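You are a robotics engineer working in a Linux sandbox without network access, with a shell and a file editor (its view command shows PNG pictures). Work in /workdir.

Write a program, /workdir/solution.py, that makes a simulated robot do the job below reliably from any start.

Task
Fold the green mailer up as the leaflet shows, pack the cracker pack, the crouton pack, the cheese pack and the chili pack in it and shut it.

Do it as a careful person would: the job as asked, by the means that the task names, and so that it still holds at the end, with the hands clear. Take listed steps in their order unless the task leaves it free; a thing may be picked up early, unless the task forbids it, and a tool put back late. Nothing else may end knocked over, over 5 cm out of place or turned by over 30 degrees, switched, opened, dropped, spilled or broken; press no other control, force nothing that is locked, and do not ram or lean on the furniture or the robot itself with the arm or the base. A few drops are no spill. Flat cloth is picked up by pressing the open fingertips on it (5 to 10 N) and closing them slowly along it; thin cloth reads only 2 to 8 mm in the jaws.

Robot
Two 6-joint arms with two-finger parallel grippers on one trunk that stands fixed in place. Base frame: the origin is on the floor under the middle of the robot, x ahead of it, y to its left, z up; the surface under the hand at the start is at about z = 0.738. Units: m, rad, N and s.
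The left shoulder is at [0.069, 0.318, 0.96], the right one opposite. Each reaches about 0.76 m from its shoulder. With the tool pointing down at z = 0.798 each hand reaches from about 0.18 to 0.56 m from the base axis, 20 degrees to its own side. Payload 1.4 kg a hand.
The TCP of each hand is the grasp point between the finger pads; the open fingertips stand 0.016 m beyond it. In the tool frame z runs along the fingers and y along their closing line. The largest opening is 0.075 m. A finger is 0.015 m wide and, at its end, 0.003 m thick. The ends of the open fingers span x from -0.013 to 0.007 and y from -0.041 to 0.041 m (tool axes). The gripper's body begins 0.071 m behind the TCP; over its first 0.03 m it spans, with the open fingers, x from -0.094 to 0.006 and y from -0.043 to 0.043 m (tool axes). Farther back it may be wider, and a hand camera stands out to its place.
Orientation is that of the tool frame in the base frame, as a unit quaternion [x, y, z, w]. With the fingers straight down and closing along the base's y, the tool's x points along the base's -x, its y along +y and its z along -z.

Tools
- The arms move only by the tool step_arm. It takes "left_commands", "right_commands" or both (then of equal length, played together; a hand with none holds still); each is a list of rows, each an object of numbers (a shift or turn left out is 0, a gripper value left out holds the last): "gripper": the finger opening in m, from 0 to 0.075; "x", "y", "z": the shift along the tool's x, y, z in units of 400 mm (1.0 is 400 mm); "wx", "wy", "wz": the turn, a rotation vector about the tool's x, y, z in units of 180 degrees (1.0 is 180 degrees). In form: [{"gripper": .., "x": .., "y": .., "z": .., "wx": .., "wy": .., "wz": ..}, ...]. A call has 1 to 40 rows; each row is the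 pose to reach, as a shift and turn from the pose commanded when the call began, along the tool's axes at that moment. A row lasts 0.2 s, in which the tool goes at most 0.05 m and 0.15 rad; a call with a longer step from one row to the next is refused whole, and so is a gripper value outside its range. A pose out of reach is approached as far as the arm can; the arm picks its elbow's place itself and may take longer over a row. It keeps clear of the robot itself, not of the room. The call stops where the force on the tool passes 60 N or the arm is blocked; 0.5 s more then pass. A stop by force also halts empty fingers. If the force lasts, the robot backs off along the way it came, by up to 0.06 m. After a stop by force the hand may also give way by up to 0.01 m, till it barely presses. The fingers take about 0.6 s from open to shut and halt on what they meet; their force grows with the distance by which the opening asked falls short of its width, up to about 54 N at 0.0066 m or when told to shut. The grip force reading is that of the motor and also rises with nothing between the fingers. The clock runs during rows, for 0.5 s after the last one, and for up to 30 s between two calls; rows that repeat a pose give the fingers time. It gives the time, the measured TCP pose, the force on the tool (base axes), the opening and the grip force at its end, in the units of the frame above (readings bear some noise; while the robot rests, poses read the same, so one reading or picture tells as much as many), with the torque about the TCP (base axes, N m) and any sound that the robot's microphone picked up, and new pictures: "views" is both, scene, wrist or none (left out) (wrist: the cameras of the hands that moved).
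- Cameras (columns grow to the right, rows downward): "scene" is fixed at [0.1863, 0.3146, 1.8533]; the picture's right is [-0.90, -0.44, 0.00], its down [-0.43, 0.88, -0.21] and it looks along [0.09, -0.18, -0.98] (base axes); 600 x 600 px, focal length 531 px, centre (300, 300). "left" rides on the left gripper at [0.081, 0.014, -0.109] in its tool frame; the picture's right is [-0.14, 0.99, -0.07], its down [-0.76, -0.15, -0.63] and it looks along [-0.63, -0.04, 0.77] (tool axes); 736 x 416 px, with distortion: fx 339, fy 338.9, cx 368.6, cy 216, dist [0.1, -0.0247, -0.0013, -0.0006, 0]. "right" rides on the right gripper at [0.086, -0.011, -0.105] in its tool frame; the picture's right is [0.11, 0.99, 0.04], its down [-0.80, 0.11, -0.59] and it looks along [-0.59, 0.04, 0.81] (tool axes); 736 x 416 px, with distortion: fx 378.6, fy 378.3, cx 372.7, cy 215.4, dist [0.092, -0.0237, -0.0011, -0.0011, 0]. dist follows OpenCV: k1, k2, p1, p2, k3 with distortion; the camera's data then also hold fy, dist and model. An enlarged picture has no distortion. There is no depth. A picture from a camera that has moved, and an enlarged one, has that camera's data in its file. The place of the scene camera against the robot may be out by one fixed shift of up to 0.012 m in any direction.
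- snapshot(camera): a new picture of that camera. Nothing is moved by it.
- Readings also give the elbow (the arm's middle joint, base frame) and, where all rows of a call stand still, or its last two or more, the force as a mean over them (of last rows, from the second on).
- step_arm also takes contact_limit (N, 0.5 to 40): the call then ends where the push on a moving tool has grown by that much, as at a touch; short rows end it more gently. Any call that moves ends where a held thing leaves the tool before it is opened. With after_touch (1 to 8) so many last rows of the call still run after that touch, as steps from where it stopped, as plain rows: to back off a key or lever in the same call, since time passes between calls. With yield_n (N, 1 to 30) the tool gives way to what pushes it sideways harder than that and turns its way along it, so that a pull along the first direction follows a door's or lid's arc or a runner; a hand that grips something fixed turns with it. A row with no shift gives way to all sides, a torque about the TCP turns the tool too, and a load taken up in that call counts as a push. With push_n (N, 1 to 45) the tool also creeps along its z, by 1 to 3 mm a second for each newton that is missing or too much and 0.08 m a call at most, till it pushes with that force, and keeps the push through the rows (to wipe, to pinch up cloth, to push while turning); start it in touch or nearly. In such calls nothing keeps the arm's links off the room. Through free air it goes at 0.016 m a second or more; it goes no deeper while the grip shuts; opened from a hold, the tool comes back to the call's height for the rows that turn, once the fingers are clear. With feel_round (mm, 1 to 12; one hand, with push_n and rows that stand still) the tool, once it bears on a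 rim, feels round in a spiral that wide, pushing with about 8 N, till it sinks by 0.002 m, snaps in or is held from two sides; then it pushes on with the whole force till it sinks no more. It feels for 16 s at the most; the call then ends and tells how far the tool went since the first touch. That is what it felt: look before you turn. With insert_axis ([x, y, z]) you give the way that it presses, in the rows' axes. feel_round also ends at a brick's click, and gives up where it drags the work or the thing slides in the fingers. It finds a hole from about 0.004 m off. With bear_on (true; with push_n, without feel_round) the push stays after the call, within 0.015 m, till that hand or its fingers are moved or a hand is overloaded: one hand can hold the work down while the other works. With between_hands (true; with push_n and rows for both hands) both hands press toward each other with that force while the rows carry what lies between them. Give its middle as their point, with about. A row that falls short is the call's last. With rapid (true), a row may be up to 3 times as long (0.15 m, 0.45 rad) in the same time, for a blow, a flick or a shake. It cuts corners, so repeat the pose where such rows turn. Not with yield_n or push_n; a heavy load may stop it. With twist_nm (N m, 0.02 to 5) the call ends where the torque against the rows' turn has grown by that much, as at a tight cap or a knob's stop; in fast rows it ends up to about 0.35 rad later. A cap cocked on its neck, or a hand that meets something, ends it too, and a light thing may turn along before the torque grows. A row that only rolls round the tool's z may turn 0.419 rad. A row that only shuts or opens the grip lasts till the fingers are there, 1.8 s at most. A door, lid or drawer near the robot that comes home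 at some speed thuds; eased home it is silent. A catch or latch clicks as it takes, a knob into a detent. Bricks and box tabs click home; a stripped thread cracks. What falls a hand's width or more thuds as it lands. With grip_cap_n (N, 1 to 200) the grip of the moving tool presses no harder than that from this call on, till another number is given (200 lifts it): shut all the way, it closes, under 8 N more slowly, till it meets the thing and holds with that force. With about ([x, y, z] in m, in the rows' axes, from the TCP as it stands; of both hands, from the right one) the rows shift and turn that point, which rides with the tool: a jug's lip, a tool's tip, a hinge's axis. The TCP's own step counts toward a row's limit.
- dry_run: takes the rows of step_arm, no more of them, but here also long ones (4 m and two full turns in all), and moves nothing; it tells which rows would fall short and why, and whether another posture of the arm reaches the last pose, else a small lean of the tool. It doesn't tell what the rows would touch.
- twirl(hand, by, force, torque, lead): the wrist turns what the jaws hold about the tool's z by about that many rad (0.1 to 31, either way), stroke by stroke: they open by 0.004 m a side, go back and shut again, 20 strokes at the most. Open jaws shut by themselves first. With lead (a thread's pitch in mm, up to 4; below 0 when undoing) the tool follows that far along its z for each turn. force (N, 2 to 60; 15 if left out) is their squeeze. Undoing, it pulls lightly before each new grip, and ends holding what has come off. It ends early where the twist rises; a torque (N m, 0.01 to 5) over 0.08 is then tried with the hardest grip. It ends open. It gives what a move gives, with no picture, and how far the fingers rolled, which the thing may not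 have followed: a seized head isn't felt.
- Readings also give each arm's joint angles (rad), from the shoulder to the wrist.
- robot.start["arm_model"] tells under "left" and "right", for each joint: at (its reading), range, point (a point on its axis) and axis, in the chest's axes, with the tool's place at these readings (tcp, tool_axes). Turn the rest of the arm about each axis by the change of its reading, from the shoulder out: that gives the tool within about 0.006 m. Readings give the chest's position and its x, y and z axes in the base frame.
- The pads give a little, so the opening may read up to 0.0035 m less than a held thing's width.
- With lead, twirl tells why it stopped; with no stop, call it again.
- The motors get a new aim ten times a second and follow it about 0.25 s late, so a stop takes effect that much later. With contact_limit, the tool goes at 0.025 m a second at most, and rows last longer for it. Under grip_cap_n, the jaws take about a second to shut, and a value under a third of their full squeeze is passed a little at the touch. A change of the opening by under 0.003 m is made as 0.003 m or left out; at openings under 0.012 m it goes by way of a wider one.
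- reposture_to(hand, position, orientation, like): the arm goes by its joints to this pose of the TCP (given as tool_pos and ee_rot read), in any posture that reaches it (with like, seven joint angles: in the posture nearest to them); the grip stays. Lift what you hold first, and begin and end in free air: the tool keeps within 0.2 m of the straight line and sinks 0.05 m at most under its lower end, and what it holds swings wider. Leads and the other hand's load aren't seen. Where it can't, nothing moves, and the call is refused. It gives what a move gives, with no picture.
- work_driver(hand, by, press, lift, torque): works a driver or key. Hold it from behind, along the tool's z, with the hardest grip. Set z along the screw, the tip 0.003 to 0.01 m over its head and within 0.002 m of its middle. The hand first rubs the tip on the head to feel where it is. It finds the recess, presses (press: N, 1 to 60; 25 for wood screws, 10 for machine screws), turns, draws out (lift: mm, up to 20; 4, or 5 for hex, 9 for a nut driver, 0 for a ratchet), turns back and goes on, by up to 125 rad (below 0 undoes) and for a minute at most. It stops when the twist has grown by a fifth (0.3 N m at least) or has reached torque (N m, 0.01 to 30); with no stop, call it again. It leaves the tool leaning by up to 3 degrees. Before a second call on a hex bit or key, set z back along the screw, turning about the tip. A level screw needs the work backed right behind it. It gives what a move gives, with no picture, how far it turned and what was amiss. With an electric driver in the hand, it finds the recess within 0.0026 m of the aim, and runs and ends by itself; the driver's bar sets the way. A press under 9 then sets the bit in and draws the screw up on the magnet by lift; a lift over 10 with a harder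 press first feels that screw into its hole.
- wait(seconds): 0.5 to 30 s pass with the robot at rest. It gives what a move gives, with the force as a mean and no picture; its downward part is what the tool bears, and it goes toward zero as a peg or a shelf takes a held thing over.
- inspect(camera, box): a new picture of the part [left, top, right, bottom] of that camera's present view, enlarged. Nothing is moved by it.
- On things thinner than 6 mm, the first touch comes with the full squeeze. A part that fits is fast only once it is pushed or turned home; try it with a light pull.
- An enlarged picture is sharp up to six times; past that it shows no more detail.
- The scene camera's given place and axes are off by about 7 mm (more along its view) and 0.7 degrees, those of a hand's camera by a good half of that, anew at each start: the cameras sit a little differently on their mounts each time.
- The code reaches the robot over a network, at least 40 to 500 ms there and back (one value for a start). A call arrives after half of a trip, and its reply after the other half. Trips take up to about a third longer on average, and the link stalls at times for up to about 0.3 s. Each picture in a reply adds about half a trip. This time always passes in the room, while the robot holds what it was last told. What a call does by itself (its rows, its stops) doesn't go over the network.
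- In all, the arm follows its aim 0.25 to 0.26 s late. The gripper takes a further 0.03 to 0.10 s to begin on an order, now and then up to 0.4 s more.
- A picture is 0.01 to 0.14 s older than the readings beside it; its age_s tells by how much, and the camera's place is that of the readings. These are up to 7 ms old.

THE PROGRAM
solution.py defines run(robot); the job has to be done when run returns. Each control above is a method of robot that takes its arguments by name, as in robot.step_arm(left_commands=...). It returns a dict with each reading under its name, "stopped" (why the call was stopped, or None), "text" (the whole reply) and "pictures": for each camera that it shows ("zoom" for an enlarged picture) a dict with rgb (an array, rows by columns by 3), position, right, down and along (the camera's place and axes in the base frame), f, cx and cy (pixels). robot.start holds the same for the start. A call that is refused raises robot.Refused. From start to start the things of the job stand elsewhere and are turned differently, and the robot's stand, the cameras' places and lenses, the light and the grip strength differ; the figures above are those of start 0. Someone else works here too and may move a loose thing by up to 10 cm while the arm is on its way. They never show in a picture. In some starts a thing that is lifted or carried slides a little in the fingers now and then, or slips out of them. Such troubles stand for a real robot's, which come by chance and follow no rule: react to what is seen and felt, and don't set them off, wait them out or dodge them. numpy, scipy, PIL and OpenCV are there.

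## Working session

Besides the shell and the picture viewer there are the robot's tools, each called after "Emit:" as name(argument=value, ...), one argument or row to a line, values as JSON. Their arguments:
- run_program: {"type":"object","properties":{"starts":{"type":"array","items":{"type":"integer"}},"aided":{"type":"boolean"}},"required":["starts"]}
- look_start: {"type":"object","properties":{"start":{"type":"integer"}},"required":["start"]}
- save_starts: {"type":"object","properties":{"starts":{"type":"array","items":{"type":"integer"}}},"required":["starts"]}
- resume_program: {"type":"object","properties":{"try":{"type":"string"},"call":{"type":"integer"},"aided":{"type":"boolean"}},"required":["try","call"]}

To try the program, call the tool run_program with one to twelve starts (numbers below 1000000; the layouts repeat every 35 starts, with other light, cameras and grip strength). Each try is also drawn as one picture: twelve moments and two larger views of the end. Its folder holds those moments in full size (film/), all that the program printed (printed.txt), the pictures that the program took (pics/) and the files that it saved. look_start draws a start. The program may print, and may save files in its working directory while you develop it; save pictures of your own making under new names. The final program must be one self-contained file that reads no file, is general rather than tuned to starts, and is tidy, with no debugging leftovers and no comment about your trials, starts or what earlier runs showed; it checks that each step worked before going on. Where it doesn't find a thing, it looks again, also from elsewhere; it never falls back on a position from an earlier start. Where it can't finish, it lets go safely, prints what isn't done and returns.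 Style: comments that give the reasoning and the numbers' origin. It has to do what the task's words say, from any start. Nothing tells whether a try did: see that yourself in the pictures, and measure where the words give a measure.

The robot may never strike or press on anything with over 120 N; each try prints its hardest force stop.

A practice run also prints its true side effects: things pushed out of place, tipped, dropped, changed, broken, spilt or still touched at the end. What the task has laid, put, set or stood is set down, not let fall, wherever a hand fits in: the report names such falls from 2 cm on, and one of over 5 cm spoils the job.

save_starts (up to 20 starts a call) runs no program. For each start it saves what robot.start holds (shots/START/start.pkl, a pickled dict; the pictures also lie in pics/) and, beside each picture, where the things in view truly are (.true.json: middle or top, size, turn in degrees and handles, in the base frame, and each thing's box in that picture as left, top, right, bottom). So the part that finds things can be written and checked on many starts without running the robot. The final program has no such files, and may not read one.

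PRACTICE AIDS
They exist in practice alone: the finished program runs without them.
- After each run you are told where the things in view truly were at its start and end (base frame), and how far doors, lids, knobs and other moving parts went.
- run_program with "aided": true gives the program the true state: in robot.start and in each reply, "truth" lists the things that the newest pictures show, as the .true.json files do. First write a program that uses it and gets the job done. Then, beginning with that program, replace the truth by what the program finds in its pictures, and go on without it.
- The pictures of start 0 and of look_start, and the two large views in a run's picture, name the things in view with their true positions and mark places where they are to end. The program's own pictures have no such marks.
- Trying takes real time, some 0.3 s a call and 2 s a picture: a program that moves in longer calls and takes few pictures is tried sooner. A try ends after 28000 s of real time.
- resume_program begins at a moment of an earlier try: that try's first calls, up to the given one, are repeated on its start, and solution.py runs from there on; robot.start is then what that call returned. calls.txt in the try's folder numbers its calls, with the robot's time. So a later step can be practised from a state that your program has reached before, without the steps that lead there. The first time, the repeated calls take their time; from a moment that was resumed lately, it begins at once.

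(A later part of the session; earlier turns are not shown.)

```bash
cd /workdir && ls && wc -l src/*.py dev/*.py
```

```text
dev
pics
runs
shots
solution.py
src
start0
tmp
   303 src/a_core.py
   402 src/b_vision.py
   369 src/c_setup.py
   258 src/d_fold.py
    79 dev/base0.py
     9 dev/build.py
    59 dev/dry.py
     8 dev/dry_steps.py
    19 dev/e1.py
    21 dev/e2.py
    29 dev/e3.py
    36 dev/e4.py
    25 dev/e5.py
    54 dev/e6.py
    13 dev/f1.py
    19 dev/f2.py
    15 dev/f3.py
    15 dev/g1.py
     5 dev/g2.py
     4 dev/g3.py
    20 dev/g4.py
    12 dev/g5.py
     4 dev/g6.py
    21 dev/geom.py
   115 dev/hook.py
    26 dev/kin0.py
    12 dev/mont.py
  1952 total
```

```bash
cd /workdir && cat src/a_core.py
```

```text
"""Folds the green mailer, packs the four packs in it and shuts it.

Lengths are in mm, forces in N and angles in degrees (joint angles in rad).
"""
import re
from copy import copy
from dataclasses import dataclass, replace
from functools import partial

import cv2
import numpy as np
from scipy.optimize import least_squares
from scipy.spatial.transform import Rotation

LEFT, RIGHT = -1, 1                    # sides, as the sign of the mailer's X
SIDE_NAME = {LEFT: "left", RIGHT: "right"}
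UP = np.array([0.0, 0.0, 1.0])


class Trouble(Exception):
    """A step can't be brought to its end."""


def turn(vector):
    """Rotation matrix of a rotation vector in rad."""
    return cv2.Rodrigues(np.array(vector, float))[0]


def turn_of(matrix):
    """Rotation vector in rad of a rotation matrix."""
    return Rotation.from_matrix(matrix).as_rotvec()


def rx(angle):
    return turn([np.radians(angle), 0, 0])


def ry(angle):
    return turn([0, np.radians(angle), 0])


def rz(angle):
    return turn([0, 0, np.radians(angle)])


def cos(angle):
    return np.cos(np.radians(angle))


def sin(angle):
    return np.sin(np.radians(angle))


def heading(vector):
    return np.degrees(np.arctan2(vector[1], vector[0]))


def wrap(angle, period=360):
    return (angle + period / 2) % period - period / 2


def downward(camera_heading):
    """Tool axes with the fingers straight down and the camera's side at this heading."""
    return rz(camera_heading) @ np.diag([1.0, -1.0, -1.0])


# ---------------------------------------------------------------- the arms

# Link lengths and joint ranges as in robot.start["arm_model"], the ranges less 2 degrees.
SHOULDER_OUT, UPPER_ARM, FOREARM, WRIST_LINK, ELBOW_BEND = 20.0, 264.0, 252.3, 74.0, 0.2402
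WRIST_TO_TIP = np.array([44.0, 0.0, 182.2])
TCP_TO_TIP = np.array([0.0, 0.0, 16.0])
JOINT_LOW = np.array([-2.5, -1.536, 0.33, -1.536, -1.536, -2.059])
JOINT_HIGH = np.array([2.5, 2.059, 3.054, 1.536, 1.536, 2.059])
# The joints act as springs toward their command (N mm per rad: motor torque over lag), so
# a force at the fingertips is made by commanding the joints that much past where they are.
JOINT_SPRING = np.array([78.0, 75.0, 75.0, 10.5, 10.5, 10.5]) * 1000
# What the readings leave out, with its likely size: the joints' zeros, their flex per metre
# of lever under the hand's weight, and the shift and turn of the shoulder and of the camera.
ERROR_SIZE = np.repeat([0.035, 0.035, 0.03, 0.03, 5.0, 0.012, 3.0, 0.008], 3)


def hand_shape(opening, margin):
    """Corners of the two fingers and of the rail behind them: tool axes, from the tip."""
    def solid(*cuts):
        return np.array([(x, y, z + margin) for z, left, right, near, far in cuts
                         for x in (left - margin, right + margin)
                         for y in (near - margin, far + margin)])

    inner = opening / 2
    finger = solid((0, -5, 6, inner, inner + 3), (-70, -93, 6, inner, inner + 23),
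                   (-87, -93, 6, inner, inner + 23))
    return finger, finger * (1, -1, 1), solid((-87, -97, 6, -43, 43), (-104, -97, 6, -43, 43))


@dataclass
class Aim:
    """Where the middle of the fingertips shall be, and the force they shall exert there."""
    tip: np.ndarray
    axes: np.ndarray
    force: np.ndarray = (0.0, 0.0, 0.0)
    grip: float = 0.0                  # opening
    pace: float = 30.0                 # travel per row of 0.2 s
    swing: bool = False                # go evenly by the joints, not in a straight line

    def shifted(self, by, **changes):
        return replace(self, tip=self.tip + by, **changes)


class Arm:
    """Kinematics of one arm, both as the readings have it and as it truly stands."""

    def __init__(self, side):
        self.side, self.name = side, SIDE_NAME[side]
        self.shoulder = np.array([60.0, -300.0 * side, 960.0])
        self.error, self.trim = np.zeros(len(ERROR_SIZE)), np.zeros(6)
        self.read = self.width = self.sent = self.aim = self.adrift = None

    def chain(self, q):
        """Tip and tool axes as read at joint angles q, and the tip's speed per joint."""
        plane = turn([0, 0, q[0]])
        place = self.shoulder + plane[:, 0] * SHOULDER_OUT
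        pivots, spindles = [self.shoulder], [UP] + [plane[:, 1]] * 3
        for length, pitch in ((UPPER_ARM, q[1]), (FOREARM, q[1] + q[2] - ELBOW_BEND),
                              (WRIST_LINK, sum(q[1:4]))):
            pivots.append(place)
            place = place + length * (plane[:, 0] * np.sin(pitch) + UP * np.cos(pitch))
        wrist = plane @ turn([0, sum(q[1:4]), 0]) @ turn([q[4], 0, 0])
        axes = wrist @ turn([0, 0, q[5]])
        tip = place + axes @ WRIST_TO_TIP
        spindles += [wrist[:, 0], wrist[:, 2]]
        return tip, axes, np.cross(spindles, tip - np.array(pivots + [place, place]))

    def solve(self, tip, axes):
        """The inverse of chain. Out of reach, the elbow's angle comes out below its range."""
        wrist = tip - axes @ WRIST_TO_TIP - self.shoulder
        bearing = np.arctan2(wrist[1], wrist[0])
        local = turn([0, 0, -bearing]) @ axes
        pitch = np.arctan2(local[0, 2], local[2, 2]) % (2 * np.pi)
        out = np.hypot(*wrist[:2]) - SHOULDER_OUT - WRIST_LINK * np.sin(pitch)
        up = wrist[2] - WRIST_LINK * np.cos(pitch)
        stretch = (out ** 2 + up ** 2 - UPPER_ARM ** 2 - FOREARM ** 2) / (2 * UPPER_ARM * FOREARM)
        bend = np.arccos(np.clip(stretch, -1, 1))
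        lift = np.arctan2(out, up) - np.arctan2(FOREARM * np.sin(bend),
                                                UPPER_ARM + FOREARM * np.cos(bend))
        elbow = bend + ELBOW_BEND
        return np.array([bearing, lift, elbow, pitch - lift - elbow,
                         -np.arcsin(np.clip(local[1, 2], -1, 1)),
                         np.arctan2(local[1, 0], local[1, 1])])

    def slack(self, q):
        """How far the joints truly stand from their readings q."""
        return self.error[:6] - self.error[6:12] * self.chain(q)[2][:, 2] / 1000

    def place(self, q=None):
        """True tip and tool axes at the readings q (the latest if left out)."""
        q = self.read if q is None else q
        tip, axes, _ = self.chain(q + self.slack(q))
        lean = turn(self.error[15:18])
        return self.shoulder + self.error[12:15] + lean @ (tip - self.shoulder), lean @ axes

    def camera(self, q, position, axes):
        """True place and axes of the hand's camera from those that its picture gives."""
        read_tip, read_axes, _ = self.chain(q)
        tip, tool = self.place(q)
        return (tip + tool @ ((position - read_tip) @ read_axes + self.error[18:21]),
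                tool @ turn(self.error[21:24]) @ read_axes.T @ axes)

    def command(self, aim):
        """Joint angles to command for an aim."""
        lean = turn(self.error[15:18])
        q = self.solve(self.shoulder + (aim.tip - self.shoulder - self.error[12:15]) @ lean,
                       lean.T @ aim.axes)
        return (q - self.slack(q - self.error[:6]) + self.trim
                + self.chain(q)[2] @ aim.force / JOINT_SPRING)

    def margin(self, *aims):
        """The least room (rad) that these aims leave to the end of a joint's range."""
        q = np.array([self.command(aim) for aim in aims])
        return min((q - JOINT_LOW).min(), (JOINT_HIGH - q).min())

    def rows_to(self, aim):
        """How many rows the way from the present aim to this one takes."""
        q0, q1 = self.command(self.aim), self.command(aim)
        (tip0, axes0, _), (tip1, axes1, _) = self.chain(q0), self.chain(q1)
        angle = max(np.linalg.norm(turn_of(axes0.T @ axes1)), np.abs(q1 - q0).max() / 1.5)
        return int(max(np.linalg.norm(tip1 - tip0) / aim.pace, angle / 0.12)) + 1

    def between(self, aim, share):
        """The TCP pose to send at this share of the way from the present aim to this one."""
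        old = self.aim
        if aim.swing:
            q = (1 - share) * self.command(old) + share * self.command(aim)
        else:
            q = self.command(Aim(old.tip + share * (aim.tip - old.tip),
                                 old.axes @ turn(share * turn_of(old.axes.T @ aim.axes)),
                                 old.force + share * np.subtract(aim.force, old.force)))
        tip, axes, _ = self.chain(np.clip(q, JOINT_LOW, JOINT_HIGH))
        return tip - axes @ TCP_TO_TIP, axes


class Rig:
    """The robot, moved by aims. Rows are relative, so it keeps count of what it has sent."""

    def __init__(self, robot):
        self.robot = robot
        self.arms = {side: Arm(side) for side in (LEFT, RIGHT)}
        self.note(robot.start)
        for arm in self.arms.values():
            self.adopt(arm)

    def note(self, reply):
        for arm in self.arms.values():
            axes = Rotation.from_quat(reply[arm.name + "_ee_rot"]).as_matrix()
            tip = 1000 * np.array(reply[arm.name + "_tool_pos"]) + axes @ TCP_TO_TIP
            arm.read, arm.width = arm.solve(tip, axes), 1000 * reply[arm.name + "_width"]
        return reply

    @staticmethod
    def adopt(arm, q=None):
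        """Takes the joint angles q, or else those at which the arm stands, as its command."""
        arm.aim = Aim(*arm.place(q), grip=arm.aim.grip if arm.aim else arm.width)
        arm.trim *= 0
        arm.sent, arm.adrift = arm.between(arm.aim, 1), True

    def anchor(self, side):
        """In free air, command the present aim outright, which puts the count right."""
        arm = self.arms[side]
        try:
            if arm.adrift:
                self.note(self.robot.reposture_to(
                    hand=arm.name, position=(arm.sent[0] / 1000).tolist(),
                    orientation=Rotation.from_matrix(arm.sent[1]).as_quat().tolist()))
            arm.adrift = False
        except self.robot.Refused:
            pass

    def settle(self, side):
        """Friction and weight leave a free hand up to 7 mm off its aim; this trims that out."""
        arm = self.arms[side]
        for _ in range(3):
            if np.linalg.norm(arm.place()[0] - arm.aim.tip) < 1.5:
                break
            arm.trim = np.clip(arm.command(arm.aim) - arm.read, -0.025, 0.025)
            self.go(side, arm.aim)

    def wait(self, seconds):
        self.note(self.robot.wait(seconds=seconds))

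    def go(self, side, *aims, **options):
        return self.move({side: aims}, **options)

    def move(self, paths, **options):
        """Leads the hands through their lists of aims, in step. False if they were stopped."""
        arms = [self.arms[side] for side in paths]
        track = [[(*arm.sent, arm.aim.grip) for arm in arms]]
        for i in range(max(map(len, paths.values()))):
            pairs = [(arm, paths[arm.side][min(i, len(paths[arm.side]) - 1)]) for arm in arms]
            for arm, aim in pairs:
                arm.trim *= not aim.swing
            least = max(arm.rows_to(aim) for arm, aim in pairs)
            for count in range(least, 4 * least + 4):
                leg = [[(*arm.between(aim, k / count), aim.grip) for arm, aim in pairs]
                       for k in range(1, count + 1)]
                # A row may go 50 mm and 0.15 rad.
                if all(np.linalg.norm(b[0] - a[0]) < 48 and np.trace(a[1].T @ b[1]) > 2.979
                       for old, new in zip(track[-1:] + leg, leg) for a, b in zip(old, new)):
                    break
            else:
                raise Trouble("an arm has no smooth way to where it is needed")
            track += leg
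            for arm, aim in pairs:
                arm.aim = replace(aim, swing=False)
        for first in range(1, len(track), 40):
            commands = {}
            for arm, poses in zip(arms, zip(*track[first:first + 40])):
                start, frame = arm.sent
                commands[arm.name + "_commands"] = [
                    dict(zip(("x", "y", "z", "wx", "wy", "wz", "gripper"), map(float, (
                        *(tcp - start) @ frame / 400, *turn_of(frame.T @ axes) / np.pi,
                        np.clip(grip, 0, 75) / 1000)))) for tcp, axes, grip in poses]
                arm.sent = poses[-1][:2]
            reply = self.note(self.robot.step_arm(**commands, **options))
            # After a stop the command is where the arm stands; after a row that would meet the
            # robot itself, it is about that row.
            short = re.search(r"out of reach[^:]*: rows? (\d+)", reply["text"])
            if short or reply["stopped"]:
                for arm, (tcp, axes, _) in zip(arms, track[first + int(short[1]) - 2 if short else 0]):
                    self.adopt(arm, short and arm.solve(tcp + axes @ TCP_TO_TIP, axes))
                return False
        return True

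    def view(self, side, box=None):
        """A picture by that hand's camera, or the enlarged part box of it."""
        arm = self.arms[side]
        if box is None:
            return View(self.robot.snapshot(camera=arm.name)["pictures"][arm.name], arm)
        return View(self.robot.inspect(camera=arm.name, box=box)["pictures"]["zoom"], arm)

    def overview(self):
        return View(self.robot.snapshot(camera="scene")["pictures"]["scene"])
```

```bash
cd /workdir && cat src/d_fold.py
```

```text
# ---------------------------------------------------------------- folding

# Postures of the hand that holds: its lean, how far that is toward the lid, and its roll.
LOW, LEANING, STEEP, HIGH = (55, 15, 32), (40, 0, 0), (20, 0, 90), (22, 0, 0)
BOARD_GRIP = 50
WORK_X = 395


class Crease:
    """The circle about a crease, in the mailer's frame: out along the flat panel, then up."""

    def __init__(self, centre, out, length, up=UP):
        self.centre, self.out, self.up = np.array(centre, float), np.array(out, float), up
        self.length = length

    def along(self, angle):
        return cos(angle) * self.out + sin(angle) * self.up

    def at(self, angle, radius, behind=0.0):
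        return self.centre + radius * self.along(angle) - behind * self.along(angle + 90)

    def angle_of(self, point):
        way = point - self.centre
        return (heading((way @ self.out, way @ self.up)) + 90) % 360 - 90

    def push(self, angle, radius, rest=0.0):
        """The force that folds it this far from where it rests. A new crease is a spring for 13
        degrees, a folded one for more; past that it yields at 1.2 N mm per mm of its length."""
        share = np.clip((angle - rest) / (13 + 0.8 * rest), 0, 1)
        return 1.2 * self.length / radius * share * self.along(angle + 90)


class Folder(Bench):
    """Folds the tray. Card springs back by nearly half, so what has to stand by itself is
    folded well past its place; and the light blank is held down for every fold."""

    def look(self, sides=(LEFT, RIGHT), target=None, also=(), **ranges):
        """Measures where the mailer stands and the named creases, each within its range."""
        self.withdraw(target, sides)
        views = [self.rig.view(side) for side in sides]
        ranges = {name.replace("_", " "): span for name, span in ranges.items()}
        mailer = self.mailer.fitted(views, STANCE + also, (8, 4))
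        for blurs in ((8, 4), (4, 2)):
            for name, (low, high) in ranges.items():
                mailer = mailer.scanned(views, [{name: a} for a in np.arange(low, high + 1, 3.0)], blurs[1])
            mailer = mailer.fitted(views, STANCE + tuple(ranges) + also, blurs)
        self.mailer = mailer
        return views

    def hold_down(self, side, x, y, posture=LEANING, press=20):
        """Presses the board down at this point, the hand leaning out of the other's way."""
        lean, toward, roll = side * np.array(posture)
        axes = rz(toward) @ ry(lean) @ downward(roll - toward - 90)
        aim = self.mailer.aim((x, y, BOARD), axes, pace=10)
        self.come_down(side, *[replace(aim, force=-f * UP) for f in (0, 3, press)], height=110)

    def let_go(self, side, by=110 * UP):
        arm = self.arms[side]
        if arm.width > 1:
            eased = Aim(*arm.place())
            self.rig.go(side, eased, replace(eased, grip=25))
        self.lift_off(side, by)
        self.withdraw(sides=[side])

    def braced(self, side, *aims, **options):
        """Leads a hand through its aims while the other, which holds the mailer, pushes back:
        the mailer slides under less than a third of the force that presses it down."""
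        hold = self.arms[-side].aim
        backing = [replace(hold, force=hold.force * UP - aim.force * (0.7, 0.7, 0)) for aim in aims]
        return self.rig.move({side: aims, -side: backing}, **options)

    def prise(self, side, crease, radius, rest, axes, goal=50):
        """Lifts a panel that lies (nearly) flat, so that it keeps a gap to get under.

        No finger fits under it. The jaws open, and the outer finger's pad, which grips twice as
        well as its back, pushes on the edge toward the crease and takes it up by friction."""
        def aim(angle, push, down=0.0, back=0):
            force = bool(push) * crease.push(angle, radius, rest) - push * crease.along(angle) - down * UP
            return self.mailer.aim(crease.at(angle, radius + back) - pad - depth * UP, axes, force,
                                   grip=74, pace=6)

        axes = turn(np.radians(5) * np.cross(UP, crease.out)) @ axes    # the other finger just clears
        pad = 37 * axes[:, 1] * np.sign(axes[:, 1] @ crease.out)
        depth = crease.at(rest, radius)[2]
        push = 2.5 + 3 * crease.length / radius
        self.come_down(side, *[aim(rest, 0, 2.5, 7)] * 3, height=45)
        self.braced(side, aim(rest, push, 2.5), aim(rest, push, 1), aim(rest, push, 1),
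                    *[aim(a, push) for a in np.arange(rest + 4, goal, 4)], aim(goal, push), aim(goal, 0))
        self.lift_off(side, self.mailer.axes @ (15 * crease.out + (20 * side, 0, 30)))

    def fold_over(self, side, crease, radius, rest, axes, goal, seconds):
        """Pushes a panel that stands off the table over to the goal and keeps it there."""
        def under(a, back=0):
            """The fingertip hangs past the panel's edge, which rests on the finger's side."""
            tip = crease.at(a, radius) + (4 + back) * crease.out + depth * axes[:, 2]
            force = crease.push(a, radius, rest) - 4 * np.clip((45 - a) / 30, 0, 1) * crease.along(a)
            return self.mailer.aim(tip, axes, force * (not back), pace=10)

        def over(a, gain=1.0):
            return self.mailer.aim(crease.at(a, lever, 1.5 + 2.5 * sin(a)), axes,
                                   gain * crease.push(a, lever, rest), pace=8)

        lever = radius - 16
        depth = min(crease.at(rest, radius)[2], 16)
        before = under(rest, 9 + 0.2 * rest)
        self.come_down(side, before, before, *map(under, np.arange(rest, 85, 10)),
                       *[over(a, 0.8) for a in np.linspace(95, goal, 6)], height=45)
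        # The arm is a soft spring, so the force is trimmed till the fingertip is where it belongs.
        gain = 0.8
        for _ in range(2 + seconds // 2):
            reached = crease.angle_of(self.mailer.local(self.arms[side].place()[0]))
            lag = np.radians(crease.angle_of(self.mailer.local(over(goal).tip)) - reached) * lever
            gain = np.clip(gain + 0.3 * lag / np.linalg.norm(crease.push(goal, lever)), 0, 3)
            self.rig.go(side, *[over(goal, gain)] * 5)
        self.rig.go(side, *[over(a, gain * share) for a, share in ((goal - 20, 0.6), (100, 0.2))],
                    under(70, 12), under(70, 20).shifted(35 * UP, pace=30))

    def stand_up(self, name, side, fold, wanted, goals, also=()):
        """Folds a panel of the held blank, by fold(rest, goal), till it stands at the wanted
        angle by itself."""
        goal = goals[0]
        self.look([side], also=also)
        for _ in range(10):
            rest = self.mailer[name]
            if rest >= wanted:
                break
            if rest > 60:
                goal = min(goal + 1.6 * (wanted + 3 - rest), goals[1])
            fold(rest, goal)
            self.look([side], also=also, **{name: (0, 110)})
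        self.let_go(-side)
        if self.mailer[name] < wanted - 10:
            raise Trouble(f"the {name} won't stay folded")

    def raise_flat(self, side, crease, radius, axes, seconds, rest, goal):
        if rest > 11:
            self.fold_over(side, crease, radius, rest, ry(15 * side) @ axes, goal, seconds)
        else:
            self.prise(side, crease, radius, max(rest, 0), axes)

    def front_wall(self):
        # Past 135 degrees its ears would meet the flat side walls; there it is kept, and creeps.
        fold = partial(self.raise_flat, LEFT, Crease((-25, -64, 1.5), (0, -1, 0), 200), 62.4, downward(180), 24)
        self.hold_down(RIGHT, 18, 30, LOW, 32)
        self.stand_up("front wall", LEFT, fold, 77, (135, 137))

    def back_ear(self, side):
        fold = partial(self.raise_flat, side, Crease((100 * side, 90, 1.5), (side, 0, 0), 59), 59.5, downward(-90), 0)
        self.hold_down(-side, *((0, 90) if side == LEFT else (-55, 90, STEEP)))     # clear of the left ear, once that stands
        self.stand_up(SIDE_NAME[side] + " back ear", side, fold, 80, (155, 172))

    def front_ear(self, side):
        """Sweeps the ear round against the standing wall, which the other hand grips: pushed
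        outward even lightly, the wall would lose some of its fold."""
        def wall(x):
            return Crease((x, -64, 1.5), (0, -1, 0), 200)

        def axes(hand, stands, lean=43):
            # Leaning outward by 43 degrees sets the fingers' sloping edge upright.
            return rx(90 - stands) @ ry(lean * hand) @ downward(90 * hand - 90)

        def grip(stands, press=0, **more):
            return self.mailer.aim(wall(-25 * side).at(stands, 35), axes(-side, stands, 32), -press * UP, pace=10, **more)

        def sweep(rest, goal):
            stands = self.mailer["front wall"]
            crease = Crease(wall(100 * side).at(stands, 20), (side, 0, 0), 59, wall(0).along(stands + 90))

            def aim(angle, share=1.0):
                return self.mailer.aim(crease.at(angle, 42, 5), axes(side, stands),
                                       share * crease.push(angle, 42, rest), pace=9)

            self.come_down(side, aim(rest - 30), *map(aim, np.linspace(rest - 20, goal, 14)), height=75)
            self.rig.go(side, *[aim(goal)] * 10)
            self.rig.go(side, *[aim(a, (a - 80) / 100) for a in np.linspace(goal, 60, 6)],
                        aim(50).shifted(75 * UP, force=0 * UP, pace=30))

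        stands = self.mailer["front wall"]
        self.come_down(-side, grip(stands, grip=36), height=65)
        self.rig.go(-side, grip(stands), grip(stands), grip(88), grip(88, 10), grip_cap_n=BOARD_GRIP)
        self.mailer["front wall"] = 88
        self.stand_up(SIDE_NAME[side] + " front ear", side, sweep, 80, (152, 180), ("front wall",))
        self.look(also=("front wall",))

    def back_wall(self):
        """Both hands turn the back wall up by its ears, and the right one stays to hold it.

        With its ears in, this wall can't be folded past upright, so it stands only while held."""
        def aim(side, angle, lean, press=4, **more):
            # The grip's middle is 56 mm from the crease, 52 degrees ahead of the wall.
            crease = Crease((100 * side, 64, 1.5), (0, 1, 0), 200)
            axes = rx(lean) @ downward(-90)
            return self.mailer.aim(crease.at(angle + 52, 56) + axes @ (4, 0, 12), axes, -press * UP, pace=7, **more)

        self.look(back_wall=(0, 60))
        angle = self.mailer["back wall"]
        for stroke in range(5):
            # A stroke turns the hands from as steep as they reach to a lean of 38 degrees,
            # midway between the front ears and the lid.
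            lean = next((a for a in np.arange(max(angle - 56, -15), 25, 3) if all(
                arm.margin(aim(side, angle, a), aim(side, angle, a).shifted(45 * UP)) > 0.1 for side, arm in self.arms.items())), 25)
            for side, arm in self.arms.items():
                ready = aim(side, angle, lean, 0, grip=30)
                if stroke:
                    self.rig.go(side, replace(arm.aim, force=0 * UP), replace(arm.aim, force=0 * UP, grip=30), ready, ready)
                else:
                    self.come_down(side, ready, height=45)
                self.rig.go(side, replace(ready, grip=0), aim(side, angle, lean), grip_cap_n=BOARD_GRIP)
            turns = np.linspace(0, 38 - lean, 6)
            if angle > 40:
                self.mailer.update(x=WORK_X, y=0, yaw=-90)
            self.rig.move({side: [aim(side, min(angle + a, 91), lean + a) for a in turns] for side in self.arms})
            angle += turns[-1]
            if angle > 93:
                break
        self.rig.go(RIGHT, aim(RIGHT, 91, 38, 10))
        self.let_go(LEFT)
        self.look([LEFT], back_wall=(40, 95))

    def lift_side(self, side):
        """Breaks the crease of a flat outer wall, so that the wall stays half raised."""
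        outer, top, inner = (f"{SIDE_NAME[side]} {part}" for part in ("outer wall", "wall top", "inner wall"))
        crease = Crease((103.2 * side, 0, 1.5), (side, 0, 0), 130)

        def aim(angle, radius, share=1):
            return self.mailer.aim(crease.at(angle, radius, 3), ry(50 * side) @ downward(-90), share * crease.push(angle, radius), pace=9)

        self.hold_down(-side, 0, 0, HIGH, 24)
        self.look([side])
        self.prise(side, Crease((135 * side, 0, 1.5), (side, 0, 0), 64), 99, 0, downward(-90), 75)
        self.look([side], **{outer: (0, 40)})
        # The fingers go in under the raised edge like a spatula, off the table, where they would stick.
        self.come_down(side, aim(5, 145, 0), aim(7, 115, 0), aim(20, 75, 0.5), height=65)
        self.rig.go(side, *[aim(a, 52) for a in np.linspace(40, 92, 6)])
        self.rig.wait(3)
        self.rig.go(side, aim(40, 55, 0), aim(15, 135, 0))
        self.lift_off(side, 90 * UP)
        self.mailer[top] = 25
        self.look([side], **{outer: (0, 70)})
        self.let_go(-side)

    def roll_side(self, side):
        """Raises the outer wall, rolls the inner one over the ears and squeezes its tabs home.

        The open hand comes in tilted, so that its upper finger folds the inner wall over. Then it
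        turns upright about the lower finger, which backs the outer wall, and slides down."""
        def aim(out, up, tilt, grip, inward, down):
            axes = ry(tilt * side) @ rx(33) @ downward(-90)      # leaning clear of the lid
            tip = np.array([side * (103.2 + out), -3, up]) + side * grip / 2 * axes[:, 1]
            return self.mailer.aim(tip, axes, (-side * inward, 0, -down), grip=grip, pace=7)

        self.come_down(side, aim(135, 38, 50, 60, 0, 0), height=60)
        for row in ((100, 40, 50, 60, 0.5, 0), (45, 50, 50, 60, 2, 0), (2, 48, 50, 60, 2.5, 1.5), (2, 48, 35, 50, 2.5, 2.5),
                    (2, 46, 20, 45, 2, 3.5), (2, 35, 10, 42, 1.5, 3.5), (2, 20, 5, 30, 1.5, 2), (2, 18, 0, 14, 1.5, 1)):
            self.braced(side, aim(*row))
        self.braced(side, *[aim(-3.4, 18, 0, 0, 1, 1)] * 2, grip_cap_n=BOARD_GRIP)
```

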